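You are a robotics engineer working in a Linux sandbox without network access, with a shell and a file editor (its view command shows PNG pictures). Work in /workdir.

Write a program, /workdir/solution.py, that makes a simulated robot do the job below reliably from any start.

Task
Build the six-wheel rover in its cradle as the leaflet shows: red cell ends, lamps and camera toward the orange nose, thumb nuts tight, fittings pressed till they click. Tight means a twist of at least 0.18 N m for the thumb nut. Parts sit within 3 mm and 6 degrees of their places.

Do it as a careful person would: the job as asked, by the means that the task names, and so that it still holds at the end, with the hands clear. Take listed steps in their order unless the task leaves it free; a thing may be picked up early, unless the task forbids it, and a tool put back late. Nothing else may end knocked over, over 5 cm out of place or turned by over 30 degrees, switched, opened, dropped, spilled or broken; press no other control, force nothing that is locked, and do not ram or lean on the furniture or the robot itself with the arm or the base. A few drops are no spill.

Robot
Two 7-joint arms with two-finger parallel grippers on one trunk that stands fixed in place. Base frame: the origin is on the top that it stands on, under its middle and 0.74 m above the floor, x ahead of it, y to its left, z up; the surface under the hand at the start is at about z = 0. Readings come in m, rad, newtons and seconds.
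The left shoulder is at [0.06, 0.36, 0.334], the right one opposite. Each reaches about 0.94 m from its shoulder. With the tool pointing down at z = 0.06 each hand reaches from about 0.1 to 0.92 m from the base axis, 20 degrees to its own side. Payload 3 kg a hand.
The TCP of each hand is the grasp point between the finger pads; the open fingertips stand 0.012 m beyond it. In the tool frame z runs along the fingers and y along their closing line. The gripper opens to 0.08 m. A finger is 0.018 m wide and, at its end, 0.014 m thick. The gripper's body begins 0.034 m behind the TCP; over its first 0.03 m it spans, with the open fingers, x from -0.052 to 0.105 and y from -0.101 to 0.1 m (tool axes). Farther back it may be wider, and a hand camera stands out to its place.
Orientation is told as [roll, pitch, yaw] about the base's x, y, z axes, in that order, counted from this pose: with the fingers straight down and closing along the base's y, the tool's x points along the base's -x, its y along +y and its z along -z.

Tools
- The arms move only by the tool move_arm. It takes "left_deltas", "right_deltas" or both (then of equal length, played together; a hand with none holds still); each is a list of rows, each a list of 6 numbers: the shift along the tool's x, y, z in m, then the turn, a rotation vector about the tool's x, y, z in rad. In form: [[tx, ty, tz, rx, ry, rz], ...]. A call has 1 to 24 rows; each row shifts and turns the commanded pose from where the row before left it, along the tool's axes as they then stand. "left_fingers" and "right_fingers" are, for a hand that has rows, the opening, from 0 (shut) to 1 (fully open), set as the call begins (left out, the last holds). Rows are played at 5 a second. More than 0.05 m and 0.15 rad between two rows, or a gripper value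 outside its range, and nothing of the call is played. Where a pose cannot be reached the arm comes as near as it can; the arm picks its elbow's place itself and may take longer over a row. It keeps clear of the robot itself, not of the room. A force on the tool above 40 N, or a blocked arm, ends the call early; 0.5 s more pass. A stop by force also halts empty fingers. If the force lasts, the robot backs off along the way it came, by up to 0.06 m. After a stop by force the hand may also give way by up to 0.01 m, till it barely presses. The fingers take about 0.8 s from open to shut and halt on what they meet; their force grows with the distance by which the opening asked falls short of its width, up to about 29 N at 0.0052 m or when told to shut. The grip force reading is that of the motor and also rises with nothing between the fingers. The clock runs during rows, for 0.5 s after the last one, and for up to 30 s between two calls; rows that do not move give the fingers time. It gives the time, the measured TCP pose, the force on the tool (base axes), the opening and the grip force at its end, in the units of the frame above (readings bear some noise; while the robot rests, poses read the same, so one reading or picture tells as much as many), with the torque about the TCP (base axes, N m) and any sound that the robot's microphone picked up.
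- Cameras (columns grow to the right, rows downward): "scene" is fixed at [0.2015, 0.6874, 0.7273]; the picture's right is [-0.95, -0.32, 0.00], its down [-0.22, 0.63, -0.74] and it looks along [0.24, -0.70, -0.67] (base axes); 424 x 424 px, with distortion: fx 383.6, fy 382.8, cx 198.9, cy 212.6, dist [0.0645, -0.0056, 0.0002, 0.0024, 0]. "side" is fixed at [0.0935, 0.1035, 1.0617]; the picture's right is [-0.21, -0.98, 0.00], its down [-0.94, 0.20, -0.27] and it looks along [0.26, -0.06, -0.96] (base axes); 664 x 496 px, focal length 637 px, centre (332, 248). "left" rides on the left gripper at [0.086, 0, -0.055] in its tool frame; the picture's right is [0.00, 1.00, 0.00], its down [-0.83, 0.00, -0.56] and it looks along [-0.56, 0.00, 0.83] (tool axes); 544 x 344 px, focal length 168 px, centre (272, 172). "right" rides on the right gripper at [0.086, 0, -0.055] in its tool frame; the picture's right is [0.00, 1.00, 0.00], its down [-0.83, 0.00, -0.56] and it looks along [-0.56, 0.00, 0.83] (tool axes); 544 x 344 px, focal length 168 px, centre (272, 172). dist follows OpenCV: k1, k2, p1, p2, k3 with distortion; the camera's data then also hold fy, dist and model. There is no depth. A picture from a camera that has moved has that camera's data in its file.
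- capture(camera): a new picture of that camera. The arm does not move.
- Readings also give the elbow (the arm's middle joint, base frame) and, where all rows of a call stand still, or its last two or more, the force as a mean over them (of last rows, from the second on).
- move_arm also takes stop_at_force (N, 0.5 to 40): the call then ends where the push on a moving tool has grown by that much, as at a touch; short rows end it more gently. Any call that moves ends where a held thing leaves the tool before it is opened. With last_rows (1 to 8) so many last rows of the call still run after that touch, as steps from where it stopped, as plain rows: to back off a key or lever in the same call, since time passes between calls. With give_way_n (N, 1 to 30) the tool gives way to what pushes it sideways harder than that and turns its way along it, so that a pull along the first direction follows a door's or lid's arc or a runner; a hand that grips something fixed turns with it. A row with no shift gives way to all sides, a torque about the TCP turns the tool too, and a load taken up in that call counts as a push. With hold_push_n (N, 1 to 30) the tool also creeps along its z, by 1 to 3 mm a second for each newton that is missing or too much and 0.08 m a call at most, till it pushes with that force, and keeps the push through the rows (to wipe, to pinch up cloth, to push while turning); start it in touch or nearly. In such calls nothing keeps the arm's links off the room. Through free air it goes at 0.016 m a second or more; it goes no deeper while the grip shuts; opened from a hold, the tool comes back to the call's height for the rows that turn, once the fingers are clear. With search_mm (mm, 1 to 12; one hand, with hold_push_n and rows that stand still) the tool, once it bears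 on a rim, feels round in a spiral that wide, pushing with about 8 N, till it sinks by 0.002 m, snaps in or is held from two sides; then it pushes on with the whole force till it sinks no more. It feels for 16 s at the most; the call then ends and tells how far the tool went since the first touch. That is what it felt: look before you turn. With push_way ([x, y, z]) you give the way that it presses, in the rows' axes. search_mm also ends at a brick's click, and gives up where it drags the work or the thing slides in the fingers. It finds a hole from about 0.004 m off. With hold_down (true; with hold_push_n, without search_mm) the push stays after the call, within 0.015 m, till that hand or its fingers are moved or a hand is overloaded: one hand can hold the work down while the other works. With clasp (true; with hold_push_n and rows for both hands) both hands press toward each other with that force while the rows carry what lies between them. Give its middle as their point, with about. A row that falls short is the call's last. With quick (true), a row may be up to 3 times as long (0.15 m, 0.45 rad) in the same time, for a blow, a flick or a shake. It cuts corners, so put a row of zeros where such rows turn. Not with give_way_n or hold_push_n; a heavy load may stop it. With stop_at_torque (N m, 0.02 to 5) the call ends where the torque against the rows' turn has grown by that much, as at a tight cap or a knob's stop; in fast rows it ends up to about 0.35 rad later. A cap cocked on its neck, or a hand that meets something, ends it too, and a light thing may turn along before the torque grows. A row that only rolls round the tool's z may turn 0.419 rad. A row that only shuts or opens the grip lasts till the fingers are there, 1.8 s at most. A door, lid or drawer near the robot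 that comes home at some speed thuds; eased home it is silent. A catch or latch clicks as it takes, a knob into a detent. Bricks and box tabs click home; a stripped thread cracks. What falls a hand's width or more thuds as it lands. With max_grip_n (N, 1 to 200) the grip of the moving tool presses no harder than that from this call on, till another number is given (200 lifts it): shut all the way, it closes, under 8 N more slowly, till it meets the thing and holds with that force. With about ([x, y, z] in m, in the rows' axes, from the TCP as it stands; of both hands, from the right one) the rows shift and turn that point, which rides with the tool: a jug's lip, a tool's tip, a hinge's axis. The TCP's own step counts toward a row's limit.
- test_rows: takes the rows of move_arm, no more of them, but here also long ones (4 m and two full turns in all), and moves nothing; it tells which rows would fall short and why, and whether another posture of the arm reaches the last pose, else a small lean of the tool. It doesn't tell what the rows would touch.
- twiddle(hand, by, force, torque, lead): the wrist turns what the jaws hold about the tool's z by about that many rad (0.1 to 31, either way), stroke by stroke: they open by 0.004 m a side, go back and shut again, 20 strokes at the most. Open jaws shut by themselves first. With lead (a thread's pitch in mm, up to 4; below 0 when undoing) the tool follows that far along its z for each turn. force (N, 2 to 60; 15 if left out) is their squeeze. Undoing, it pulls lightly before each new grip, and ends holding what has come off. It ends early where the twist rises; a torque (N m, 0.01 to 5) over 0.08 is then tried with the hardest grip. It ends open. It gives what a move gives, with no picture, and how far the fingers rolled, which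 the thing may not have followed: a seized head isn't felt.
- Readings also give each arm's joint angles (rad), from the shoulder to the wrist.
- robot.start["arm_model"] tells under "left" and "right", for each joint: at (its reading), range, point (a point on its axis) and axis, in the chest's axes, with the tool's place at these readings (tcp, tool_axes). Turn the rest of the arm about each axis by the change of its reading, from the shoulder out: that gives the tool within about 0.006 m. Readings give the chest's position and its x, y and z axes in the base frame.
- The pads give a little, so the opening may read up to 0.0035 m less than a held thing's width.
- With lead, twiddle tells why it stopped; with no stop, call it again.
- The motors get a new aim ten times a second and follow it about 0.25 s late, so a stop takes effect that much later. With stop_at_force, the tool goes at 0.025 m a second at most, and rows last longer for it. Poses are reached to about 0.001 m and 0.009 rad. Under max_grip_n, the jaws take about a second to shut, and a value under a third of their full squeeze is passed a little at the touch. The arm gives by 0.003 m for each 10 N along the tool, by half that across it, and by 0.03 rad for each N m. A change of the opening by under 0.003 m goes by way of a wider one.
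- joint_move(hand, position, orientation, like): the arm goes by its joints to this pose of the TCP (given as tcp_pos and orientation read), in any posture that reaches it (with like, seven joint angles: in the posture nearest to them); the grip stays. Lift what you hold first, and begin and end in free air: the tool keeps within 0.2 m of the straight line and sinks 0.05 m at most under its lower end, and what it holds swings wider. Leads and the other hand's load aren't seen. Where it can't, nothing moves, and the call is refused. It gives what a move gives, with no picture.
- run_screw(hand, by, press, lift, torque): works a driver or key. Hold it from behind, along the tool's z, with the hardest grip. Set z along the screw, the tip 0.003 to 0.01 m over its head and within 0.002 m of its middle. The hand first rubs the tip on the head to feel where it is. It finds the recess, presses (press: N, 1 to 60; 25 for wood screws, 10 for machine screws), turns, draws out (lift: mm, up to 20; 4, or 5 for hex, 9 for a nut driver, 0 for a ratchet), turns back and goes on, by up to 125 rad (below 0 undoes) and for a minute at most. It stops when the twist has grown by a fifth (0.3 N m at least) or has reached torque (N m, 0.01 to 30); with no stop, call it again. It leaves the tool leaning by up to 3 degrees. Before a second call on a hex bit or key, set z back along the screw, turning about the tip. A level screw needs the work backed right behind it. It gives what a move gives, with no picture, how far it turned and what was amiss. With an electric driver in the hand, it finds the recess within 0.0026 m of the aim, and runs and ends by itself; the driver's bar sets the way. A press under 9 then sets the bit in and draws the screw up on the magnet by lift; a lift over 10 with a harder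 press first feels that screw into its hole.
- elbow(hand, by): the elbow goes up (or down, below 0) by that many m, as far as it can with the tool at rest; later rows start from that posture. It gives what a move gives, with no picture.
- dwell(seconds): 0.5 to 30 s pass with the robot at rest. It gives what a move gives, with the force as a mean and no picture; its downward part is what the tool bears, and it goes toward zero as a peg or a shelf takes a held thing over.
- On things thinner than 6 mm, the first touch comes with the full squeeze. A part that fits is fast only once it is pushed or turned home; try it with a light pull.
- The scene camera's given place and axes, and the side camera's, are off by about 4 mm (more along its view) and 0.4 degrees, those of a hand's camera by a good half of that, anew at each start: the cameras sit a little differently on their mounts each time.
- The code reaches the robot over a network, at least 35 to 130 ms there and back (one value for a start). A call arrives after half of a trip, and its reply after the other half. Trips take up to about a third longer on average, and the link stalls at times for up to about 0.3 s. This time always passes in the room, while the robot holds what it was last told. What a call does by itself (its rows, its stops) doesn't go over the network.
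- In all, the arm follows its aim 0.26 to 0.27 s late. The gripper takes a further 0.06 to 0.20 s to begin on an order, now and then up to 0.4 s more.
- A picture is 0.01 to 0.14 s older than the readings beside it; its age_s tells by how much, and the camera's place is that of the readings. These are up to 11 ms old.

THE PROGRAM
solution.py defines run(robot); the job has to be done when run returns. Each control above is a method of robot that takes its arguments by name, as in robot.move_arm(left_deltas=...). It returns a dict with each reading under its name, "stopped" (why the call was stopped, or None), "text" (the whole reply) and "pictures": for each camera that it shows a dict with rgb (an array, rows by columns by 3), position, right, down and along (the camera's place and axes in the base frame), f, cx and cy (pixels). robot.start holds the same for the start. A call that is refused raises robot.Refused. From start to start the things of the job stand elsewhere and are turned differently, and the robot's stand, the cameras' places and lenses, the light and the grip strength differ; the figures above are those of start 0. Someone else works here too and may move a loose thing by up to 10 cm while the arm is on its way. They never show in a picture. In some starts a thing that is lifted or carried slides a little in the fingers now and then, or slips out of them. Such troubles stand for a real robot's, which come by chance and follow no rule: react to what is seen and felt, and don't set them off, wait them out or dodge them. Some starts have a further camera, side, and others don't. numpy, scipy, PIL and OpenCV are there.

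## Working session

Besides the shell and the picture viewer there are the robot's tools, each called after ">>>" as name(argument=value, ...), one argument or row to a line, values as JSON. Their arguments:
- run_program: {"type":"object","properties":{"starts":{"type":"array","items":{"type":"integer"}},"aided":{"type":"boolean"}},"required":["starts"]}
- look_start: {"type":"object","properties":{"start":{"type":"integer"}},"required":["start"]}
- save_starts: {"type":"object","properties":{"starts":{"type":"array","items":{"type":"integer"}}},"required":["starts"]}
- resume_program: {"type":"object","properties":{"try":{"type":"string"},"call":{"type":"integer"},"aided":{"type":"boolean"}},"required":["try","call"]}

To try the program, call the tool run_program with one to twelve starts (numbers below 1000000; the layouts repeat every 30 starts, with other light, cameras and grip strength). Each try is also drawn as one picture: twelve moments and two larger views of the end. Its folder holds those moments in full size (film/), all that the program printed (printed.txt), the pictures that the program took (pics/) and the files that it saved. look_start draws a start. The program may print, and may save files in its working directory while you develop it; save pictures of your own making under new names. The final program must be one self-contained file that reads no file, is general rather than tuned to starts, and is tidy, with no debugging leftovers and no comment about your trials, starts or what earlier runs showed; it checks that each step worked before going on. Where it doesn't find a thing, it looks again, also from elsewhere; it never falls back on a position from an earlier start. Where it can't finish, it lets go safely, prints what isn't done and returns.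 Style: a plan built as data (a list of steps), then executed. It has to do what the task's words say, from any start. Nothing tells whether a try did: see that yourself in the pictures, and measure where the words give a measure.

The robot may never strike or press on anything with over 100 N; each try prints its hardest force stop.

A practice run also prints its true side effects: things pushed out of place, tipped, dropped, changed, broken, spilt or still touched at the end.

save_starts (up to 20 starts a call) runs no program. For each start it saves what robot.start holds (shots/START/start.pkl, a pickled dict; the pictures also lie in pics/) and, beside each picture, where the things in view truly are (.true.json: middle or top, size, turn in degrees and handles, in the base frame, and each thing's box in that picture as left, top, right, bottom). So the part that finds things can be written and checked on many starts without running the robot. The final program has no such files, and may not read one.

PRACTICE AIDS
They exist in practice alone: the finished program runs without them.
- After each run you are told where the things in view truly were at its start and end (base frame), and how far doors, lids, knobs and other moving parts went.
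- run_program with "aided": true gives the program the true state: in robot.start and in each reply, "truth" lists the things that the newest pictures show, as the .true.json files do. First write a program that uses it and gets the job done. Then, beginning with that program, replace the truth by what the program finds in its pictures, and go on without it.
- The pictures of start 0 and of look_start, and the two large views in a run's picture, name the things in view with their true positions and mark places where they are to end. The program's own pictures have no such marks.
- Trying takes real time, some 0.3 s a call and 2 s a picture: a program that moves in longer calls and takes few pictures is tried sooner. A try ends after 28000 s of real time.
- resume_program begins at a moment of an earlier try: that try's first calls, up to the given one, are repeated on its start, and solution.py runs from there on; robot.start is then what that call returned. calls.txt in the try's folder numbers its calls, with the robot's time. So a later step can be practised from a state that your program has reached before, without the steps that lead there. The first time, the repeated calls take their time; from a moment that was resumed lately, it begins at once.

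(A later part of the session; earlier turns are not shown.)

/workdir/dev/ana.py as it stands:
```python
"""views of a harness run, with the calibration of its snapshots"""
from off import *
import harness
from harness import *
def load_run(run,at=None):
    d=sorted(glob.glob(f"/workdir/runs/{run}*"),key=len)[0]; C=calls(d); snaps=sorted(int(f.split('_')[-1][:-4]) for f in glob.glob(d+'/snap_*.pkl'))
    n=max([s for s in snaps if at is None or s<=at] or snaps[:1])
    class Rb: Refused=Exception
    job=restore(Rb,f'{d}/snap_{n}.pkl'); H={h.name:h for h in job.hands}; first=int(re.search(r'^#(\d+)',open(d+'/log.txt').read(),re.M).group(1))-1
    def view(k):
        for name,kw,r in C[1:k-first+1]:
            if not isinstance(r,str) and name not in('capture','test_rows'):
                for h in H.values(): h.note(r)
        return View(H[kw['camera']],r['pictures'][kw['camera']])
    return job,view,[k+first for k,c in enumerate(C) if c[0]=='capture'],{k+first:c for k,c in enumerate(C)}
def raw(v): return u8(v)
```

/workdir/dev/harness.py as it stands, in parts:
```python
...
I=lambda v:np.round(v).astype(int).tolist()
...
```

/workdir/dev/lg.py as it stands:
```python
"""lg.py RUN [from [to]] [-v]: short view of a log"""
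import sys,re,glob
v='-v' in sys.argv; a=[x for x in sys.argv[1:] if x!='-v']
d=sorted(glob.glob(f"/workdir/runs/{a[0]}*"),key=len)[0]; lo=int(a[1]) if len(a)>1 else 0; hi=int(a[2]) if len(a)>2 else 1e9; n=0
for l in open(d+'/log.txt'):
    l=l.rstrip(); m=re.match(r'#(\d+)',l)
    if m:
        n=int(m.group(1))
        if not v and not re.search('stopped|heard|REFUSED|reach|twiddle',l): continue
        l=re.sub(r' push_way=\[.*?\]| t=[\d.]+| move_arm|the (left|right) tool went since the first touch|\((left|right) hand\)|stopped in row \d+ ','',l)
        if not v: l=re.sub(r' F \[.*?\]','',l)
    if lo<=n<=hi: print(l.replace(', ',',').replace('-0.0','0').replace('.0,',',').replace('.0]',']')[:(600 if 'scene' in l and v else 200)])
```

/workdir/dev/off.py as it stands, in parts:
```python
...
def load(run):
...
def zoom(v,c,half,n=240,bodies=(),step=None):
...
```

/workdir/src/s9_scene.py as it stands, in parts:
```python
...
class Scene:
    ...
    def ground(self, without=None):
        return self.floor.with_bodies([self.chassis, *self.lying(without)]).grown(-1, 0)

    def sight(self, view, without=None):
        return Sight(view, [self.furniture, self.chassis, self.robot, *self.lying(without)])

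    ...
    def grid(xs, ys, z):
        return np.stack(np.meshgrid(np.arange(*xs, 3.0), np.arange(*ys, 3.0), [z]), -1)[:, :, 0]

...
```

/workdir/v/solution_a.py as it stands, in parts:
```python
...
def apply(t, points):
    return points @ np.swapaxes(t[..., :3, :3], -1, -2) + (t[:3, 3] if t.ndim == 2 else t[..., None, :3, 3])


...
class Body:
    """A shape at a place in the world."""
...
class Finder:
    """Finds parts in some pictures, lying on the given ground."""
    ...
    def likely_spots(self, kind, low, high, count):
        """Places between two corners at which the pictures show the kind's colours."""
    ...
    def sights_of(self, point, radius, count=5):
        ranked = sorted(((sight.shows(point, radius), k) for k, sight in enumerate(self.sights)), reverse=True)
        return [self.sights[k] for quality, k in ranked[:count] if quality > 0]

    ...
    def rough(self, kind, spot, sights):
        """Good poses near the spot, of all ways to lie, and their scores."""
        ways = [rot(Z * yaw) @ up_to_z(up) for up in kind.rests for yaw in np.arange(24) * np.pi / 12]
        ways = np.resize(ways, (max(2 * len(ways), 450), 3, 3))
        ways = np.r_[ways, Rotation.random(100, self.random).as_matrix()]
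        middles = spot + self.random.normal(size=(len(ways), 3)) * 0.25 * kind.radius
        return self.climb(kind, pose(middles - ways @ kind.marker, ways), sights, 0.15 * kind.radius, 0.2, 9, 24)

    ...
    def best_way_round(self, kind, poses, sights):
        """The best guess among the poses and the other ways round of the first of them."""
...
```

```bash
cd /workdir && python -c "
import cv2,numpy as np
a=cv2.imread('runs/039_start29/pics/000_scene.png');b=cv2.imread('runs/039_start29/pics/000_side.png')
print(a.shape,b.shape)
h=max(a.shape[0],b.shape[0])
cv2.imwrite('v/a.png',np.hstack([np.pad(i,((0,h-i.shape[0]),(0,0),(0,0))) for i in (a,b)]))
"; python - <<'E'
import json,glob
for c in ('scene','side','left','right'):
    try: T=json.load(open(f'/workdir/shots/29/pics/000_{c}.true.json'))['things']
    except Exception as e: print(e); continue
    print(c,[(t['name'],t.get('centre')) for t in T if 'bump' in t['name'] or 'mast' in t['name']])
E
```

```text
(424, 424, 3) (496, 664, 3)
scene [('rear bumper', [0.526, 0.218, 0.008]), ('camera mast', [0.45, -0.28, 0.055])]
side [('rear bumper', [0.526, 0.218, 0.008]), ('camera mast', [0.45, -0.28, 0.055])]
left [('rear bumper', [0.526, 0.218, 0.008]), ('camera mast', [0.45, -0.28, 0.055])]
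right [('rear bumper', [0.526, 0.218, 0.008]), ('camera mast', [0.45, -0.28, 0.055])]
```

View /workdir/v/a.png

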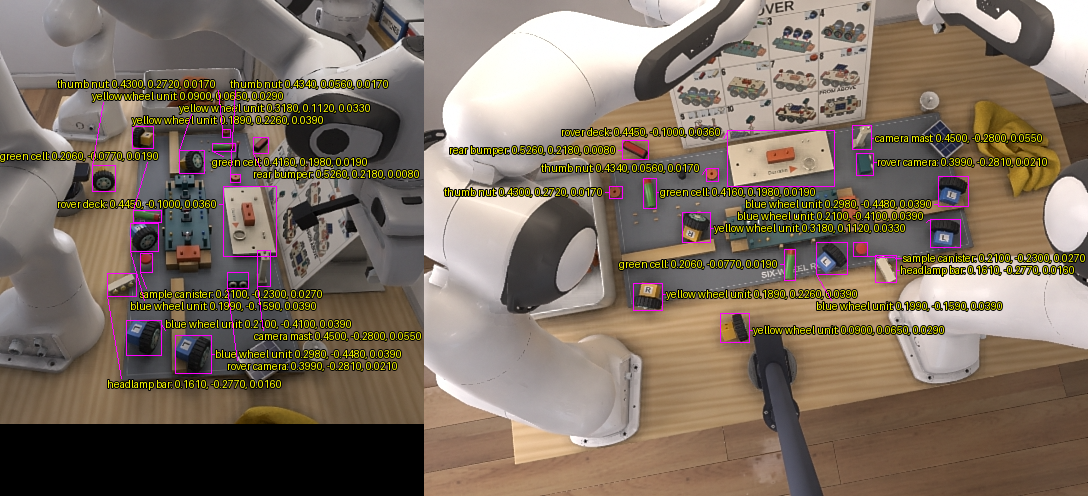

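```bash
cd /workdir && cat src/s8_finding.py
```

```text
from s7_kinds import *  # SECTION

# ======================================================================================
# Finding the parts.  A pose is judged by how much better its colours explain the
# pictures than what is known to be there already.
# ======================================================================================

FULL_MARK = 100     # of a pixel that has the part's colour and not the background's
CONVINCING = 0.5    # merit of a guess


def colour_misfits(logs):
    """For each colour and pixel, by how much that colour fits worse than the best one."""
    costs = np.empty((len(PALETTE) + 1,) + logs.shape[:2], np.float32)
    for cost, (rgb, *spreads) in zip(costs, PALETTE.values()):
        mean = np.log(rgb)
        strength, brightness = unit(mean - mean.mean() + [0.01, 0, -0.01]), np.full(3, 1 / 3)
        paling = 0.3 * np.linalg.norm(mean - mean.mean()) * brightness
        axes = np.array([brightness, strength + paling, np.cross(unit([1, 1, 1]), strength)]) / np.array(spreads)[:, None]
        off = cv2.transform(logs, np.c_[axes, -axes @ mean])
        cost[:] = 4.5 * cv2.log(1 + cv2.transform(off * off, np.full((1, 3), 1 / 6))) + 0.6 * np.log(spreads).sum()
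    costs[-1] = costs[:-1].min(0)
    return ((costs - costs[-1]) * (FULL_MARK / 2.5)).clip(0, 2 * FULL_MARK).astype(np.uint8)


class Sight:
    """A picture beside what is known to be in it."""

    def __init__(self, view, bodies):
        self.view, self.to_camera = view, inv(view.camera)
        self.cover = np.zeros(view.free.shape, np.float32)
        self.expected = np.full(view.free.shape, len(COLOURS), np.uint8)
        self.add(bodies)

    def add(self, bodies):
        view = self.view
        nearness, index = view.draw(bodies)
        nearer = nearness > self.cover
        self.cover[nearer] = nearness[nearer]
        self.expected[nearer] = colour_numbers([s for body in bodies for s in body.shape.solids])[index[nearer]]
        if view.misfits is None:
            logs = np.log(view.rgb + np.float32(4))
            plain = view.free & np.isin(self.expected, [COLOURS.index(c) for c in ('grey', 'table', 'wood', 'teal', 'cream')])
            nominal = np.log([rgb for rgb, *_ in PALETTE.values()])
            light = np.median(logs[plain][::5] - nominal[self.expected[plain][::5]], 0) if plain.any() else np.zeros(3)
            view.misfits = colour_misfits(logs - light.astype(np.float32))
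        border = cv2.morphologyEx(self.expected, cv2.MORPH_GRADIENT, np.ones((3, 3), np.uint8)) > 0
        self.unexplained = np.take_along_axis(view.misfits, self.expected[None], 0)[0].clip(0, FULL_MARK) * ~border

    def marks(self, colours, v, u):
        return (self.unexplained[v, u].astype(np.int16) - self.view.misfits[colours, v, u]).clip(-FULL_MARK) / np.float32(FULL_MARK)

    def spot(self, points):
        """For points in the camera's frame: row, column, depth, and whether nothing hides them."""
        pixels, depth = self.view.pixels(points)
        u = (pixels[..., 0] + 0.5).clip(0, self.view.width - 1).astype(np.intp)
        v = (pixels[..., 1] + 0.5).clip(0, self.view.height - 1).astype(np.intp)
        return v, u, depth, self.view.free[v, u] & (self.cover[v, u] * (depth - 3) < 1) & (depth > 20)

    def shows(self, point, radius):
        """How well the picture shows a ball at the point: the share that is in sight over the distance."""
        around = point + radius * 0.7 * DIRECTIONS[:100:3]
        return self.spot(apply(self.to_camera, around))[3].mean() / np.linalg.norm(self.view.camera[:3, 3] - point)

    def score(self, kind, poses):
        """For each pose, the sum of the marks over the pixels that the part would show in, and their number."""
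        points, colours, shown = kind.samples
        seen_from = (self.to_camera @ poses).astype(np.float32)
        eyes = inv(seen_from)[:, :3, 3] - kind.middle
        v, u, depth, visible = self.spot(apply(seen_from, points))
        areas = shown[(eyes @ DIRECTIONS.T).argmax(1)] * visible * (self.view.focal / depth.clip(20)) ** 2
        return np.array([(areas * self.marks(colours, v, u)).sum(1), areas.sum(1)])

    def favours(self, kind, a, b):
        """The marks for pose a less those for pose b, over the pixels in which the two differ."""
        (near_a, in_a), (near_b, in_b) = (self.view.draw([Body(kind.shape, place)]) for place in (a, b))
        colours = np.r_[colour_numbers(kind.solids), len(COLOURS) + 1]
        differ = cv2.erode((colours[in_a] != colours[in_b]).view(np.uint8), np.ones((2, 2), np.uint8)) > 0
        differ &= self.view.free & (self.cover < np.maximum(near_a, near_b))
        for_a, for_b = (self.marks(colours[index[differ & (index >= 0)]], *np.nonzero(differ & (index >= 0))).sum()
                        for index in (in_a, in_b))
        return for_a - for_b

    def belies(self, part):
        """Whether the part should show plainly, and other colours show in its place."""
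        points, colours, shown = part.kind.samples
        seen_from = self.to_camera @ part.place
        v, u, depth, visible = self.spot(apply(seen_from, points))
        areas = shown[(DIRECTIONS @ (inv(seen_from)[:3, 3] - part.kind.middle)).argmax()] * (colours < len(COLOURS))
        pixels = areas * visible * (self.view.focal / depth.clip(20)) ** 2
        plain = pixels.sum() > 140 and (areas * visible).sum() > 0.6 * areas.sum()
        return plain and np.average(self.view.misfits[colours, v, u].clip(0, FULL_MARK), weights=pixels) > 0.7 * FULL_MARK

    def tally(self, kind, place):
        """Sums over the pixels that the part would show in, most of them colour by colour."""
        nearness, index = self.view.draw([Body(kind.shape, place)])
        outline = (index >= 0) & self.view.free
        v, u = np.nonzero(outline & (self.cover * (1 - 3 * nearness) < nearness))
        colours = colour_numbers(kind.solids)[index[v, u]]
        marks, misfits = self.marks(colours, v, u), self.view.misfits[colours, v, u].clip(0, FULL_MARK) / FULL_MARK
        inner, outer = (cv2.dilate((index >= 0).view(np.uint8), np.ones((n, n), np.uint8)) for n in (3, 9))
        around = self.marks(kind.shares.argmax(), *np.nonzero((outer > inner) & self.view.free)).clip(0)
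        return dict(areas=np.bincount(colours, None, len(COLOURS) + 1), misfits=np.bincount(colours, misfits, len(COLOURS) + 1),
                    marks=marks.sum(), gains=marks.clip(0).sum(), outline=outline.sum(), around=len(around), spill=around.sum())


@dataclass
class Guess:
    """A pose that a part may have."""
    kind: Kind
    place: np.ndarray
    score: float        # by which guesses from the same pictures are ranked
    match: float        # how well the colours fit, 0 to 1
    support: float      # the share of its edges that were found
    lead: float = 0.0   # by how many pixels it beats the same outline the other way round

    @property
    def merit(self):
        return self.match * self.support


class Finder:
    """Finds parts in some pictures, lying on the given ground."""

    def __init__(self, sights, ground):
        self.sights, self.ground, self.random = sights, ground, np.random.default_rng(0)

    def likely_spots(self, kind, low, high, count):
        """Places between two corners at which the pictures show the kind's colours."""
        grid = np.stack(np.meshgrid(*(np.arange(a, b, 4.0) for a, b in zip(low, high)), [0], indexing='ij'), -1)[:, :, 0]
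        grid[..., 2] = self.ground.at(grid)
        present, size, seen = np.nonzero(kind.shares)[0], max(4, int(kind.radius / 3)), 0
        for height in (8, 20, 32):
            marks, weights = 0, 1e-3
            for sight in self.sights:
                v, u, depth, visible = sight.spot(apply(sight.to_camera, grid + height * Z))
                marks = marks + sight.marks(present[:, None, None], v, u).clip(-0.4) * visible / depth
                weights = weights + visible / depth
            seen = np.maximum(seen, ndimage.uniform_filter((marks / weights).clip(0), (1, size, size)))
        merit = (seen ** 0.5 * kind.shares[present, None, None] ** 0.3).sum(0) * (grid[..., 2] < 100)
        grid[..., 2] += min(0.55 * kind.radius, 22)
        spots = []
        for i, j in sorted(np.argwhere((merit == ndimage.maximum_filter(merit, size + 2)) & (merit > 0)), key=lambda ij: -merit[tuple(ij)]):
            if len(spots) < count and all(np.linalg.norm(grid[i, j] - spot) > 15 for spot in spots):
                spots.append(grid[i, j])
        return spots

    def sights_of(self, point, radius, count=5):
        ranked = sorted(((sight.shows(point, radius), k) for k, sight in enumerate(self.sights)), reverse=True)
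        return [self.sights[k] for quality, k in ranked[:count] if quality > 0]

    def climb(self, kind, poses, sights, shift, turn, rounds, keep):
        """The best of the poses, each bettered by random steps that grow smaller, and their scores."""
        def judge(candidates):
            candidates = self.ground.lowered(candidates, kind.feet)
            marks, area = sum(sight.score(kind, candidates) for sight in sights)
            return candidates, marks - kind.oddness(candidates) * area

        poses, scores = judge(poses)
        turn = turn * min(1, 45 / kind.radius)
        for k in range(rounds):
            best = np.argsort(-scores)[:max(3, round(keep * 0.8 ** k))]
            poses, scores, n = poses[best], scores[best], len(best) * 14
            steps = self.random.normal(size=(n, 6)) * (self.random.random((n, 6)) < (0.7, 0.7, 0, 0.35, 0.35, 0.6)) * 0.78 ** k
            parents = np.repeat(poses, 14, 0)
            middles = parents[:, :3, :3] @ kind.middle + parents[:, :3, 3]
            children, marks = judge(pose(middles + steps[:, :3] * shift, rot(steps[:, 3:] * turn)) @ pose(-middles) @ parents)
            fittest = marks.reshape(-1, 14).argmax(1) + 14 * np.arange(len(best))
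            better = marks[fittest] > scores
            poses[better], scores[better] = children[fittest[better]], marks[fittest[better]]
        return poses[np.argsort(-scores)], np.sort(scores)[::-1]

    def rough(self, kind, spot, sights):
        """Good poses near the spot, of all ways to lie, and their scores."""
        ways = [rot(Z * yaw) @ up_to_z(up) for up in kind.rests for yaw in np.arange(24) * np.pi / 12]
        ways = np.resize(ways, (max(2 * len(ways), 450), 3, 3))
        ways = np.r_[ways, Rotation.random(100, self.random).as_matrix()]
        middles = spot + self.random.normal(size=(len(ways), 3)) * 0.25 * kind.radius
        return self.climb(kind, pose(middles - ways @ kind.marker, ways), sights, 0.15 * kind.radius, 0.2, 9, 24)

    def judged(self, kind, place, sights, support, doubt=0.0):
        tallies = [sight.tally(kind, place) for sight in sights]
        sums = {key: sum(tally[key] for tally in tallies) for key in tallies[0]}
        area, main = max(sums['areas'].sum(), 1), kind.shares > 0.15
        tests = [1.3 - 1.3 * (sums['misfits'] / (sums['areas'] + 0.05 * area)).max(),   # each colour is the right one
                 0.5 + (3 * sums['areas'][:-1][main] / area / kind.shares[main]).min(),     # no main colour is turned away
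                 5 * sums['gains'] / area,                                              # it explains something new
                 1.3 - 1.5 * sums['spill'] / max(sums['around'], 1),                    # its colour ends where it ends
                 2 * area / max(sums['outline'], 1)]                                    # it is not hidden
        score = sums['marks'] + (0.3 * support - kind.oddness(place) - doubt) * area
        return Guess(kind, place, score, np.clip(tests, 0, 1).prod(), support)

    def polish(self, kind, place, sights):
        """The guess that the edges in the pictures make of a pose that is nearly right."""
        def fitted(start, lift, lean, reaches):
            lowest = kind.feet[np.argsort(kind.feet @ start[2, :3])[:4]].mean(0)
            belief = stiffness_at(inv(start) @ pose(apply(start, lowest)), (6, 6, lift), (lean, lean, 8))
            return fit_edges(Body(kind.shape, start), [s.view for s in sights], [s.cover for s in sights], belief, reaches)

        place, _ = fitted(self.ground.lowered(place[None], kind.feet)[0], 2, 8, (4, 3, 2))
        as_seen, at_rest = self.ground.lowered(place[None], kind.feet)[0], self.ground.toppled(place[None], kind.feet, kind.balance)[0]
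        unsteady = gap(as_seen, at_rest)[1] > 0.08
        place, support = fitted(at_rest, 0.3, 2, (3, 2, 1.5, 1.5))
        guesses = [self.judged(kind, place, sights, support)]
        if unsteady:
            place, support = fitted(as_seen, 0.3, 8, (2, 1.5, 1.5))
            guesses.append(self.judged(kind, place, sights, support, doubt=0.03))
        return max(guesses, key=lambda guess: guess.score)

    def best_way_round(self, kind, poses, sights):
        """The best guess among the poses and the other ways round of the first of them."""
        finalists = []
        for place in self.climb(kind, np.r_[poses, poses[0] @ kind.look_alikes], sights, 2.0, 0.1, 5, 28)[0]:
            if len(finalists) < 4 and all(kind.apart(place, other)[1] > 0.5 for other in finalists):
                finalists.append(place)
        best = max((self.polish(kind, place, sights) for place in finalists), key=lambda guess: guess.score)
        for last in (False, True):
            leads = [sum(sight.favours(kind, best.place, best.place @ flip) for sight in sights) for flip in kind.flips]
            best.lead = min(leads, default=np.inf)
            if best.lead >= 0 or last:
                return best
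            best = self.polish(kind, best.place @ kind.flips[np.argmin(leads)], sights)

    def search(self, kind, low, high, others=(), count=6):
        """The best guess between two corners, or None.  Other kinds that share its colours may win its spot."""
        tries, best = [], None
        for spot in self.likely_spots(kind, low, high, count):
            sights = self.sights_of(spot, kind.radius)
            if sights:
                poses, scores = self.rough(kind, spot, sights)
                area = sum(sight.score(kind, poses[:1])[1, 0] for sight in sights)
                tries.append((scores[0] / (area + 300), scores[0], poses, sights))
        rivals = [k for k in dict.fromkeys(others) if k is not kind and np.minimum(k.shares, kind.shares).sum() > 0.2]
        for _, score, poses, sights in sorted(tries, key=lambda t: -t[0])[:3]:
            guesses = [self.best_way_round(kind, poses, sights)]
            for rival in rivals:
                rival_poses, scores = self.rough(rival, apply(poses[0], kind.marker), sights)
                if scores[0] > 0.9 * score:
                    guesses.append(self.best_way_round(rival, rival_poses, sights))
            guess = max(guesses, key=lambda g: g.score)
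            best = guess if best is None or guess.merit > best.merit else best
            if best.merit > CONVINCING:
                break
        return best
```

```bash
cd /workdir && cat src/s7_kinds.py
```

```text
from s6_motion import *  # SECTION

# ======================================================================================
# The parts, and the leaflet's steps.
# ======================================================================================

# How each colour shows beside a mat of (120, 120, 120), and how much its brightness, strength and hue vary.
PALETTE = {
    'grey': ((120, 120, 120), 0.19, 0.028, 0.013),
    'table': ((198, 165, 121), 0.18, 0.04, 0.013),
    'wood': ((198, 160, 109), 0.25, 0.06, 0.015),
    'teal': ((62, 96, 98), 0.27, 0.11, 0.025),
    'orange': ((197, 102, 62), 0.35, 0.15, 0.035),
    'cream': ((225, 208, 178), 0.27, 0.027, 0.012),
    'white': ((198, 191, 181), 0.28, 0.035, 0.012),
    'black': ((45, 44, 43), 0.36, 0.06, 0.025),
    'blue': ((62, 96, 148), 0.28, 0.12, 0.03),
    'navy': ((68, 74, 104), 0.3, 0.12, 0.025),
    'yellow': ((179, 134, 53), 0.4, 0.18, 0.035),
    'red': ((190, 63, 57), 0.3, 0.2, 0.04),
    'green': ((95, 147, 75), 0.3, 0.1, 0.045),
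    'mint': ((104, 117, 107), 0.33, 0.035, 0.04),
}
COLOURS = list(PALETTE)
DIRECTIONS = sphere_points(200)
CUBE_TURNS = Rotation.create_group('O').as_matrix()


def colour_numbers(solids):
    """Each solid's place in the palette; the one after the last stands for any colour."""
    return np.array([COLOURS.index(s.colour) if s.colour in PALETTE else len(COLOURS) for s in solids], np.uint8)


def up_to_z(up):
    """A rotation that turns this direction of a thing straight up."""
    return frame(up, Y if abs(unit(up)[1]) < 0.9 else X).T


def turns_about(point, rotations):
    return pose(point - rotations @ point, rotations)


@dataclass
class Pinch:
    """A way to hold a part: the line along which the fingers close, through each of some points."""
    axis: np.ndarray
    points: list
    cost: float = 0.0
    fitting_cost: float = 0.0   # what comes on top if the part is to be pushed home in this hold


@dataclass(eq=False)
class Kind:
    name: str
    solids: list
    rests: list                 # what may point up when it lies on a table; the usual way first
    pinches: list
    symmetry: tuple = (Z, 1)    # it is the same after any of so many turns about this axis
    fastening: str = 'click'
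    rarity: float = 0.05        # how much better the pictures have to match before it is taken to have tumbled
    axle: np.ndarray = None     # a point on the line along y about which most of it is round
    balance: tuple = None       # its centre of mass, if that is not its middle
    bearing: int = None         # only so many of its solids are hard; the others, its lenses, yield

    def __post_init__(self):
        self.shape, self.core, self.rests = Shape(self.solids), Shape(self.solids[:self.bearing]), unit(self.rests)
        self.cloud = self.core.cloud(4)
        self.middle = (self.cloud.min(0) + self.cloud.max(0)).round(1) / 2
        self.radius = np.linalg.norm(self.cloud - self.middle, axis=1).max()
        outermost = self.cloud[np.unique((self.cloud @ DIRECTIONS.T).argmax(0))]
        self.feet = np.r_[outermost, self.cloud[::np.clip(len(self.cloud) // 120, 1, 5)]]
        self.balance = self.middle if self.balance is None else np.array(self.balance, float)
        axis, count = self.symmetry
        self.turns = turns_about(self.middle, rot(np.arange(count)[:, None] * axis * 2 * np.pi / count))
        self.look_alikes = turns_about(self.middle, CUBE_TURNS)
        if self.axle is not None:
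            self.look_alikes = np.r_[self.look_alikes, turns_about(self.axle, rot(np.arange(1, 16)[:, None] * Y * np.pi / 8))]

    def samples(self):
        """Points on its surface, their colours, and the area that each shows in each of DIRECTIONS."""
        points, normals, areas, owners = self.shape.surface(1.5 + self.radius / 50)
        pick = np.searchsorted(np.cumsum(areas), (np.arange(260) + 0.5) / 260 * areas.sum())
        points, normals = points[pick], normals[pick]
        shown = (DIRECTIONS @ normals.T).clip(0) * areas.sum() / 260
        for row, direction in zip(shown, DIRECTIONS):
            row *= self.shape.cast(points + 0.3 * normals, np.tile(direction, (260, 1)))[1] < 0
        return points.astype(np.float32), colour_numbers(self.solids)[owners[pick]], shown.astype(np.float32)

    def shares(self):
        """How much of it shows in each colour."""
        _, colours, shown = self.samples
        areas = np.bincount(colours, shown[DIRECTIONS @ self.rests[0] > -0.2].sum(0), len(COLOURS) + 1)[:-1]
        return areas / areas.sum()

    def marker(self):
        """The middle of what shows in a colour of its own."""
        points, colours, _ = self.samples
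        return points[colours < len(COLOURS)].mean(0)

    def flips(self):
        """Turns after which it has much the same outline, though it is not the same."""
        found = [pose()]
        for turn in turns_about(self.balance, CUBE_TURNS):
            alike = np.mean(self.shape.depth_inside(apply(turn, self.samples[0])) > -2) > 0.87
            if alike and all(self.apart(other, turn)[1] > 0.5 for other in found):
                found.append(turn)
        return found[1:]

    def oddness(self, poses):
        return self.rarity * (poses[..., 2, :3] @ self.rests[0] < 0.75)

    def apart(self, a, b):
        """Distance of the middles, and the least angle, between two poses of it."""
        axis, count = self.symmetry
        shift = np.linalg.norm(a[:3, :3] @ self.middle + a[:3, 3] - b[:3, :3] @ self.middle - b[:3, 3])
        if count > 2:
            return shift, np.arccos(np.clip((a[:3, :3] @ axis) @ (b[:3, :3] @ axis), -1, 1))
        return shift, gap(a @ self.turns, b)[1].min()


@dataclass(eq=False)
class Part(Body):
    kind: Kind = None
    fast: bool = False      # it has clicked, been tightened or been set down in its seat
    step: 'Step' = None     # by which it has been built in

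    @property
    def middle(self):
        return apply(self.place, self.kind.middle)


def wheel_kind(colour):
    rolls = np.arange(8) * np.pi / 4
    upright = np.c_[np.sin(rolls), np.zeros(8), np.cos(rolls)]
    leaning = [(0, 0.497, 0.868), (0, 0.47, -0.883), (0.932, 0.363, 0), (-0.932, 0.363, 0)]
    tread = [(28 * x, 26, 11.3 + 28 * z) for x, _, z in upright]
    pinches = [Pinch(X, [(0, 0, 14), (0, -6, 14), (0, -11, 14), (0, 4, 14)]), Pinch(Y, tread, 0.1, 0.3), Pinch(Z, [(0, -2, 12), (10, -2, 12), (-10, -2, 12)], 0.1, np.inf)]
    pinches += [Pinch(axis, [(0, 26, 11.3)], 0.25, 0.4) for axis in upright[:4]]
    return Kind(f'{colour} wheel', wheel_solids(colour), [*upright, *leaning, -Y, Y], pinches, rarity=0, axle=11.3 * Z, balance=(0, 24, 11.3))


SIDES = [Z, X, -X, -Z, Y, -Y]
CELL = Kind('cell', cell_solids(), [Z], [Pinch(Y, [(0, 0, 9), (6, 0, 9), (-6, 0, 9)]), Pinch(Y, [(20, 0, 9), (-20, 0, 9)], 0.3, np.inf),
                                         Pinch(X, [(0, 0, 9), (0, 0, 13)], 0.4, np.inf)], (X, 24), rarity=0)
BLUE_WHEEL, YELLOW_WHEEL = wheel_kind('blue'), wheel_kind('yellow')
BUMPER = Kind('bumper', bumper_solids(), SIDES[:4], [Pinch(X, [(0, 0, 9), (0, 0, 13)]), Pinch(Y, [(0, 0, 9), (0, 0, 13)], 0.05),
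                                                     Pinch(X, [(0, 17, 9), (0, -17, 9), (0, 17, 13), (0, -17, 13)], 0.2, np.inf),
                                                     Pinch(Y, [(4, 0, 12), (-4, 0, 12), (4, 0, 4), (-4, 0, 4)], 0.3, np.inf),
                                                     Pinch(Z, [(0, 0, 8)], 0.2, np.inf)], (Z, 2))
LAMP_BAR = Kind('lamp bar', lamp_solids(), SIDES[:4], [Pinch(Y, [(0, 0, 10), (0, 0, 14)]), Pinch(X, [(0, 0, 10), (0, 8.5, 10), (0, -8.5, 10)], 0.3),
                                                       Pinch(Y, [(4, 0, 13), (-4, 0, 13)], 0.3, np.inf), Pinch(Z, [(0, 0, 9)], 0.2, np.inf)], bearing=1)
DECK = Kind('deck', deck_solids(), [Z], [Pinch(Y, [(0, 0, 18)]), Pinch(X, [(0, 0, 18)], 0.1)], fastening='set', balance=(0, 0, 6))
NUT = Kind('thumb nut', nut_solids(), [Z, X, -Z], [Pinch(Y, [(0, 0, 9), (0, 0, 11.3), (0, 0, 6.5)])], (Z, 24), fastening='screw', balance=(0, 0, 8))
CANISTER = Kind('canister', canister_solids(), [Z, X, -Z], [Pinch(Y, [(0, 0, 25), (0, 0, 17)])], (Z, 24), fastening='set')
PANEL = Kind('solar panel', panel_solids(), [Z, -Z], [Pinch(Y, [(0, 0, 16.5)]), Pinch(Y, [(22, 0, 16.5), (-22, 0, 16.5)], 0.3, np.inf),
                                                      Pinch(X, [(0, 0, 16.5)], 0.6)], (Z, 2))
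MAST = Kind('mast', mast_solids(), [Z, X, -X, Y, -Y], [Pinch(axis, [(0, 0, 54), (0, 0, 44), (0, 0, 30)]) for axis in (X, Y)], (Z, 2))
WHIP = Kind('whip', whip_solids(), [Z, X], [Pinch(Y, [(0, 0, 11)]), Pinch(Y, [(0, 0, 60)], 0.3, 0.3)], (Z, 24), balance=(0, 0, 15))
DISH = Kind('dish', dish_solids(), [Z, (0.946, 0, 0.326), (0.42, 0, -0.91)], [Pinch(Y, [(0, 0, 33)]), Pinch(Y, [(0, 0, 11)], 0.1)], (Z, 24))
CAMERA = Kind('camera', camera_solids(), SIDES, [Pinch(Y, [(0, 0, 12)]), Pinch(X, [(0, 0, 12)], 0.3),
                                                 Pinch(Z, [(0, 0, 11)], 0.2, np.inf)], bearing=1)

# The box's contents, in the order in which they are looked for: large and plain things first.
CONTENTS = ([DECK] + [BLUE_WHEEL] * 3 + [YELLOW_WHEEL] * 3 + [CELL] * 2
            + [PANEL, CAMERA, NUT, NUT, DISH, LAMP_BAR, MAST, BUMPER, CANISTER, WHIP])


@dataclass(eq=False)
class Step:
    """A part of this kind goes to its seat on the chassis, or on a part that is built in before it."""
    leaflet: int
    kind: Kind
    at: tuple
    on: Kind = None
    turn: float = 0.0

    @property
    def seat(self):
        return pose(self.at, rot(Z * self.turn * DEG))

    def __str__(self):
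        return f'step {self.leaflet}, {self.kind.name} at x = {self.at[0]:.0f} mm'


PLAN = [
    Step(2, CELL, (40, 0, PLATE_TOP + 4)),
    Step(2, CELL, (-40, 0, PLATE_TOP + 4)),
    *(Step(3, BLUE_WHEEL, (x, 36, PLATE_TOP)) for x in (70, -70, 0)),
    *(Step(4, YELLOW_WHEEL, (x, -36, PLATE_TOP), turn=180) for x in (70, -70, 0)),
    Step(5, BUMPER, (-128, 0, BLOCK_TOP)),
    Step(5, LAMP_BAR, (128, 0, BLOCK_TOP)),
    Step(6, DECK, (0, 0, DECK_FOOT)),
    Step(7, NUT, (96, 0, 4), on=DECK),
    Step(7, NUT, (-96, 0, 4), on=DECK),
    Step(8, CANISTER, (60, -27, 4), on=DECK),
    Step(8, PANEL, (0, 0, 25.7), on=DECK),
    Step(9, DISH, (-64, 29.5, 4), on=DECK),
    Step(9, WHIP, (-64, -30, 4), on=DECK),
    Step(9, MAST, (62, 28, 4), on=DECK),
    Step(10, CAMERA, (0, 0, 81), on=MAST),
]
```

```bash
cd /workdir && cat > dev/u1.py <<'E'
from ana import *
job,view,pics,C=load_run('038_start29',0)
sc=job.scene
print([ (p.kind.name,I(p.middle)) for p in sc.parts][-3:])
print(pics[:40])
ks=[k for k in pics if k<54]
V=[view(k) for k in ks]
can=[p for p in sc.parts if p.kind is CANISTER][0]
sc.parts=[p for p in sc.parts if p.kind not in (CANISTER,WHIP,BUMPER)]
S=[sc.sight(v) for v in V]
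F=Finder(S,sc.ground())
ims=[]
for spot in (np.array([-318,226,8.]),np.array([130,-90,27.])):
    ss=F.sights_of(spot,25)
    row=[]
    for kind in (BUMPER,CANISTER):
        for rep in range(3):
            poses,scores=F.rough(kind,spot,ss)
            g=F.best_way_round(kind,poses,ss)
            print(spot,kind.name,'rough %.0f'%scores[0],'score %.0f match %.2f sup %.2f'%(g.score,g.match,g.support),I(apply(g.place,kind.middle)),g.place[2,:3].round(2))
        ims+= [zoom(s.view,spot,45,200,[Body(kind.shape,g.place)]) for s in ss]+[np.zeros((200,200,3),np.uint8)]*(5-len(ss))
print(F.likely_spots(BUMPER,*WORK_AREA,6))
grid(ims,5)
E
python dev/u1.py
```

```text
[('canister', [-313, 219, 12]), ('whip', [-221, 144, 48]), ('bumper', [-171, -393, 24])]
[5, 6, 8, 11, 13, 15, 18, 20, 22, 24, 26, 30, 32, 35, 37, 39, 42, 44, 46, 48, 50, 52, 54, 56, 58, 60, 63, 65, 67, 69, 71, 73, 76, 80, 87, 89, 91, 97, 99, 101]
[-318.  226.    8.] bumper rough 1057 score 1966 match 0.77 sup 0.89 [-317, 226, 8] [ 0.01 -0.01  1.  ]
[-318.  226.    8.] bumper rough 1100 score 1942 match 0.77 sup 0.87 [-317, 226, 8] [ 0.   -0.01  1.  ]
[-318.  226.    8.] bumper rough 1094 score 1942 match 0.77 sup 0.87 [-317, 226, 8] [ 0.01 -0.01  1.  ]
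[-318.  226.    8.] canister rough 805 score 1740 match 0.81 sup 0.45 [-310, 216, 13] [ 0.99  0.09 -0.06]
[-318.  226.    8.] canister rough 795 score 1652 match 0.80 sup 0.38 [-315, 217, 12] [-0.17  0.98  0.02]
[-318.  226.    8.] canister rough 809 score 1645 match 0.77 sup 0.41 [-315, 218, 16] [ 0.21 -0.93 -0.29]
[130. -90.  27.] bumper rough -253 score -550 match 0.37 sup 0.43 [139, -95, 26] [ 0.14 -0.28  0.95]
[130. -90.  27.] bumper rough -157 score -291 match 0.44 sup 0.38 [133, -96, 31] [ 0.38 -0.43  0.82]
[130. -90.  27.] bumper rough -185 score -352 match 0.45 sup 0.32 [133, -96, 31] [ 0.31 -0.43  0.85]
[130. -90.  27.] canister rough 1653 score 2690 match 1.00 sup 0.80 [130, -90, 27] [-0.02 -0.01  1.  ]
[130. -90.  27.] canister rough 1645 score 2634 match 1.00 sup 0.74 [130, -90, 27] [-0.01  0.01  1.  ]
[130. -90.  27.] canister rough 1650 score 2659 match 1.00 sup 0.77 [130, -90, 27] [-0.    0.02  1.  ]
[array([-312.  ,  220.  ,   16.38]), array([128.  , -92.  ,  26.38]), array([-224.  ,  144.  ,   26.38]), array([-188.  ,    8.  ,   62.53]), array([ 64.  , -68.  ,  26.38]), array([-12.  , -68.  ,  43.31])]
```

View /workdir/v/a.png

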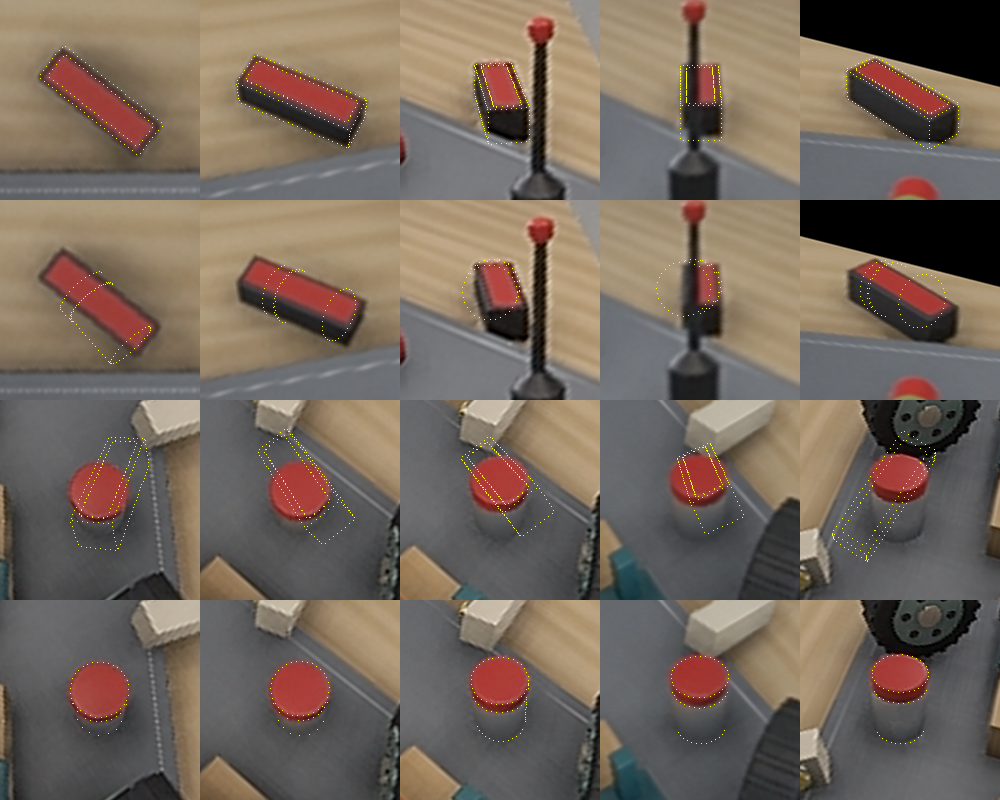

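```bash
cd /workdir && python dev/lg.py 038_start22 125 335 | grep -v "route via\|  fit " | cut -c1-200 | awk '!s[substr($0,6,70)]++' | head -60
```

```text
  scene + [('canister',[141,-150,16])] missing []
  guess cell [-222,-353,9] up [ 0.01 -0.27 -0.96] m 1.00 s 0.68 lead 999
> take cell left c=1.58 tilt 19 w=18.0 g=[-3,0,1] at [-222,-353,18] up [ 0.01 01 -1.  ]
!! In step 2,cell at x = -40 mm: there is no free way for the left hand.
== #139 step 2,cell at x = -40 mm cpu 53
  guess cell [-222,-351,9] up [0.01 0.35 0.94] m 0.91 s 0.63 lead 999
> take cell right c=1.25 tilt 12 w=18.0 g=[4,0,0] at [-222,-352,18] up [ 0.01 09 -1.  ]
#153 joint_move REFUSED it found no way there; nothing moved
#154 right=18 -> [49.2,69.9,240.4] op 36.0 right hand out of reach,approached as far as the arm can: row 14 (row 14: the arm would meet the robot's body; short by 0.02 m and 0.0 rad)
!! In step 2,cell at x = -40 mm: the right hand did not arrive (right hand out of reach,approached as far as the arm can: row 14 (row 14: the arm would meet the robot's body; short by 0.02 m and 0.0 r
== #155 step 2,cell at x = -40 mm cpu 54
  guess cell [-222,-351,9] up [0.01 0.36 0.93] m 0.89 s 0.67 lead 999
> take cell right c=3.51 tilt 12 w=18.0 g=[4,0,0] at [-222,-352,18] up [ 0.01 -0.1  -0.99]
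#175 right=18 -> [13.2,139.8,328.6] op 36.0 right hand out of reach,approached as far as the arm can: row 10 (row 10: the arm would meet the robot's body; short by 0.029 m and 0.035 rad)
== #176 step 2,cell at x = -40 mm cpu 56
  guess cell [-223,-350,10] up [03 03  1.  ] m 0.83 s 0.52 lead 999
> take cell left c=5.42 tilt 12 w=18.0 g=[22,0,18] at [-223,-351,1] up [03 03  1.  ]
#194 left=3 -> [14.9,117,99] op 36.0 left hand out of reach,approached as far as the arm can: row 1 (row 1: the arm would meet the robot's body; short by 0.017 m and 0.017 rad)
!! In step 2,cell at x = -40 mm: the left hand did not arrive (left hand out of reach,approached as far as the arm can: row 1 (row 1: the arm would meet the robot's body; short by 0.017 m and 0.017 ra
== #195 step 2,cell at x = -40 mm cpu 58
  guess cell [-223,-353,7] up [05 -0.11  0.99] m 1.00 s 0.83 lead 999
  guess mast [180,150,55] up [0. 0. 1.] m 1.00 s 0.76 lead 205
> take mast left c=0.18 tilt 0 w=11.4 g=[0,0,63] at [180,150,10] up [0. 0. 1.]
!! In step 2,cell at x = -40 mm: the cell cannot be got at.
== #218 step 2,cell at x = -40 mm cpu 61
> put left c=0.18 tilt 0 w=11.4 g=[-2,0,64] at [201,111,10] up [0. 0. 1.]
#223 left=2 stop_at_force=3 -> [460.1,-249.1,74.3] op 11.6 : force
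#229 left=24 -> [98.6,-79.6,254.9] op 29.5 left hand out of reach,approached as far as the arm can: row 2 (row 2: the arm would meet the robot's body; short by 0.006 m and 0.0 rad)
!! Going on without that: the left hand did not arrive (left hand out of reach,approached as far as the arm can: row 2 (row 2: the arm would meet the robot's body; short by 0.006 m and 0.0 rad)).
  guess cell [-223,-352,8] up [ 0.02 -0.14  0.99] m 1.00 s 0.89 lead 999
> take cell left c=3.68 tilt 11 w=18.0 g=[22,0,18] at [-222,-351,0] up [0.02 0.12 0.99]
#243 left=12 -> [-3.8,94.6,122.6] op 31.6 left hand out of reach,approached as far as the arm can: row 12 (row 12: the arm would meet the robot's body; short by 0.006 m and 0.105 rad)
!! Going on without that: there is no free way for the left hand.
!! Going on without that: no camera gets to look there.
== #250 step 2,cell at x = -40 mm cpu 66
  guess cell [-223,-352,9] up [0.01 0.28 0.96] m 1.00 s 0.89 lead 999
> take cell left c=3.95 tilt 10 w=18.0 g=[7,0,3] at [-223,-353,18] up [ 0.01 02 -1.  ]
#263 left=6 -> [-48.6,117.9,105.3] op 23.5 left hand out of reach,approached as far as the arm can: row 3 (row 3: joint 4,7 at its end (1 is at the shoulder); short by 0.019 m and 0.017 rad)
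== #264 step 2,cell at x = -40 mm cpu 67
  guess cell [-224,-353,9] up [ 0.01 01  1.  ] m 1.00 s 0.84 lead 999
> take cell right c=6.01 tilt 1 w=18.0 g=[-20,0,3] at [-224,-353,18] up [ 0.01  0.01 -1.  ]
#280 right=12 -> [9.5,158.7,95.2] op 36.0 right hand out of reach,approached as far as the arm can: row 9 (row 9: the arm would meet the robot's body; short by 0.002 m and 0.07 rad)
== #281 step 2,cell at x = -40 mm cpu 69
  guess cell [-223,-352,9] up [01 01  1.  ] m 1.00 s 0.87 lead 999
> take cell left c=6.28 tilt 20 w=18.0 g=[-3,0,1] at [-223,-352,18] up [01  0.01 -1.  ]
#298 left=12 -> [77.6,168.6,177.9] op 35.6 left hand out of reach,approached as far as the arm can: row 6 (row 6: the arm would meet the robot's body; short by 0.006 m and 0.0 rad)
== #299 step 2,cell at x = -40 mm cpu 71
  guess cell [-223,-353,9] up [ 0.01 -1.    0.02] m 1.00 s 0.93 lead 999
> take cell left c=7.25 tilt 9 w=18.0 g=[21,0,15] at [-222,-353,0] up [0.01 0.02 1.  ]
#317 left=2 stop_at_force=5.0 -> [-11.9,153.7,14.3] op 28.4 : force
> put left c=0.47 tilt 10 w=18.0 g=[21,0,15] at [-177,-171,0] up [0. 0. 1.]
#320 left=3 -> [-11.7,151.3,75.3] op 16.6 left hand out of reach,approached as far as the arm can: row 3 (row 3: joint 4 at its end (1 is at the shoulder); short by 0.018 m and 0.0 rad)
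== #321 step 2,cell at x = -40 mm cpu 73
> put left c=0.50 tilt 10 w=18.0 g=[21,0,15] at [-177,-171,0] up [0. 0. 1.]
#322 left=3 -> [-12.8,150.9,83.8] op 16.6 left hand out of reach,approached as far as the arm can: row 3 (row 3: joint 4 at its end (1 is at the shoulder); short by 0.009 m and 0.0 rad)
== #323 step 2,cell at x = -40 mm cpu 74
> put left c=0.41 tilt 10 w=18.0 g=[21,0,15] at [-93,-201,0] up [0. 0. 1.]
#324 left=3 -> [-12.1,152.5,75.4] op 16.6 left hand out of reach,approached as far as the arm can: row 3 (row 3: joint 4 at its end (1 is at the shoulder); short by 0.018 m and 0.0 rad)
== #325 step 2,cell at x = -40 mm cpu 74
> put left c=0.67 tilt 10 w=18.0 g=[21,0,15] at [-174,-171,0] up [0. 0. 1.]
```

```bash
cd /workdir && python dev/lg.py 038_start26 365 660 | grep -v "route via\|  fit " | cut -c1-200 | head -100
```

```text
  scene + [] missing ['bumper']
  scene + [] missing ['bumper']
  scene + [('bumper',[-113,81,27])] missing []
!! In step 5,bumper at x = -128 mm: the bumper is not where it was.
== #378 step 5,bumper at x = -128 mm cpu 83
  guess bumper [-117,79,30] up [02  0.46  0.89] m 0.94 s 0.33 lead 962
  guess bumper [-117,80,18] up [-1.    0.02  0.01] m 0.48 s 0.25 lead 0
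  lose bumper [-117,79,30] review
  scene + [] missing ['bumper']
  scene + [('bumper',[-125,73,18])] missing []
!! In step 5,bumper at x = -128 mm: the bumper is not where it was.
== #392 step 5,bumper at x = -128 mm cpu 86
  guess bumper [-116,78,37] up [04 -0.8   0.6 ] m 0.76 s 0.30 lead 921
  guess bumper [-127,81,18] up [ 0.  0. -1.] m 0.38 s 0.15 lead 0
  guess bumper [-126,68,31] up [-0.75 -0.36  0.56] m 0.47 s 0.22 lead 999
  guess bumper [-126,68,21] up [-0.94 01  0.34] m 0.56 s 0.28 lead 240
  lose bumper [-125,73,18] inspect
  scene + [] missing ['bumper']
  scene + [] missing ['bumper']
  scene + [] missing ['bumper']
  scene + [] missing ['bumper']
  scene + [] missing ['bumper']
  scene + [('bumper',[-122,72,39])] missing []
!! In step 5,bumper at x = -128 mm: the bumper is not where it was.
== #444 step 5,bumper at x = -128 mm cpu 97
  lose bumper [-122,72,39] review
  scene + [] missing ['bumper']
  scene + [] missing ['bumper']
  scene + [] missing ['bumper']
  scene + [('bumper',[-128,73,18])] missing []
!! In step 5,bumper at x = -128 mm: the bumper is not where it was.
== #469 step 5,bumper at x = -128 mm cpu 104
  guess bumper [-112,80,36] up [0.05 0.73 0.68] m 0.62 s 0.25 lead 246
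  guess bumper [-129,75,19] up [0.07 0.   1.  ] m 0.63 s 0.53 lead 999
  guess bumper [-99,85,25] up [ 0.97 -0.22 05] m 0.61 s 0.24 lead 15
  guess bumper [-128,77,27] up [0.02 0.08 1.  ] m 0.52 s 0.21 lead 515
  lose bumper [-129,75,19] inspect
  scene + [('bumper',[-128,72,21])] missing []
!! In step 5,bumper at x = -128 mm: the bumper is not where it was.
== #483 step 5,bumper at x = -128 mm cpu 109
  guess bumper [-124,73,30] up [-0.94  0.33  0.01] m 0.32 s 0.24 lead 0
  guess bumper [-98,87,23] up [ 0.41  0.1  -0.91] m 0.50 s 0.24 lead 16
  guess bumper [-124,74,29] up [ 0.44 -0.22  0.87] m 0.52 s 0.20 lead 61
  guess bumper [-113,79,23] up [0.03 0.21 0.98] m 0.77 s 0.26 lead 789
  lose bumper [-128,72,21] inspect
  scene + [] missing ['bumper']
  scene + [] missing ['bumper']
  scene + [('bumper',[-129,74,18])] missing []
!! In step 5,bumper at x = -128 mm: the bumper is not where it was.
== #503 step 5,bumper at x = -128 mm cpu 117
  guess bumper [-121,71,37] up [0.67 0.73 0.15] m 0.48 s 0.28 lead -52
  guess bumper [-122,70,39] up [-0.56 -0.8   0.22] m 0.49 s 0.27 lead 322
  guess bumper [-129,78,23] up [0.1  0.17 0.98] m 0.56 s 0.29 lead 390
  guess bumper [-132,78,19] up [ 0.14 02 -0.99] m 0.28 s 0.27 lead -66
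  lose bumper [-129,74,18] inspect
  scene + [] missing ['bumper']
  scene + [] missing ['bumper']
  scene + [] missing ['bumper']
  scene + [] missing ['bumper']
  scene + [('bumper',[-163,-399,20])] missing []
!! In step 5,bumper at x = -128 mm: the bumper is not where it was.
== #552 step 5,bumper at x = -128 mm cpu 128
  lose bumper [-163,-399,20] review
  scene + [] missing ['bumper']
  scene + [] missing ['bumper']
#569 joint_move REFUSED it found no way there; nothing moved
#570 right=24 -> [-33.5,120.3,264.4] op 36.2 right hand out of reach,approached as far as the arm can: row 6 (row 6: the arm would meet the other arm; short by 0.017 m and 0.087 rad)
!! Going on without that: the right hand did not arrive (right hand out of reach,approached as far as the arm can: row 6 (row 6: the arm would meet the other arm; short by 0.017 m and 0.087 rad)).
  scene + [] missing ['bumper']
#579 joint_move REFUSED it found no way there; nothing moved
#580 left=24 -> [5.8,162,329.9] op 36.4 left hand out of reach,approached as far as the arm can: row 16 (row 16: the arm would meet the robot's body; short by 0.006 m and 0.052 rad)
!! Going on without that: the left hand did not arrive (left hand out of reach,approached as far as the arm can: row 16 (row 16: the arm would meet the robot's body; short by 0.006 m and 0.052 rad)).
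  scene + [('bumper',[234,-83,32])] missing []
!! In step 5,bumper at x = -128 mm: the bumper is not where it was.
== #592 step 5,bumper at x = -128 mm cpu 136
  lose bumper [234,-83,32] review
  scene + [] missing ['bumper']
  scene + [] missing ['bumper']
  scene + [] missing ['bumper']
  scene + [('bumper',[-127,73,19])] missing []
!! In step 5,bumper at x = -128 mm: the bumper is not where it was.
== #613 step 5,bumper at x = -128 mm cpu 142
  guess bumper [-123,77,27] up [-0.95  0.31 07] m 0.33 s 0.29 lead 0
  guess bumper [-127,73,19] up [0.01 0.02 1.  ] m 0.74 s 0.60 lead 999
> take bumper left c=2.37 tilt 19 w=17.6 g=[0,-19,19] at [-127,73,11] up [01 02  1.  ]
> put left c=0.33 tilt 20 w=17.6 g=[0,-19,18] at [-39,-171,0] up [0. 0. 1.]
#628 joint_move  -> [390.8,152.1,121.4] op 17.7 stopped : the force on the tool passed its limit at 40 N (the readings are from after the stop); the commanded pose is now the measured one
!! In step 5,bumper at x = -128 mm: the left hand was stopped (stopped (left hand): the force on the tool passed its limit at 40 N (the readings are from after the stop); the commanded pose is now the
== #628 step 5,bumper at x = -128 mm cpu 144
> put left c=0.29 tilt 20 w=17.6 g=[0,-19,18] at [-39,-171,0] up [0. 0. 1.]
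#631 left=3 -> [159.7,88.5,60] op 17.6 : the force on the tool passed its limit at 40 N (the readings are from after the stop); the commanded pose is now the measured one
!! In step 5,bumper at x = -128 mm: the left hand did not arrive (stopped in row 3 (left hand): the force on the tool passed its limit at 40 N (the readings are from after the stop); the commanded pos
== #632 step 5,bumper at x = -128 mm cpu 145
> put left c=0.23 tilt 20 w=17.6 g=[0,-19,18] at [-36,-189,0] up [0. 0. 1.]
#634 left=3 -> [180,86.9,59.7] op 17.6 : the force on the tool passed its limit at 40 N (the readings are from after the stop); the commanded pose is now the measured one
!! In step 5,bumper at x = -128 mm: the left hand did not arrive (stopped in row 3 (left hand): the force on the tool passed its limit at 40 N (the readings are from after the stop); the commanded pos
== #635 step 5,bumper at x = -128 mm cpu 145
> put left c=0.23 tilt 20 w=17.6 g=[0,-19,18] at [126,-210,0] up [0. 0. 1.]
#637 left=2 stop_at_force=8.0 -> [149.9,-92.3,59.7] op 17.6 : force
!! In step 5,bumper at x = -128 mm: the left hand did not arrive (stopped in row 2 (left hand): the force on the tool changed by as much as was asked; the commanded pose now lies on the row's line,as 
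```

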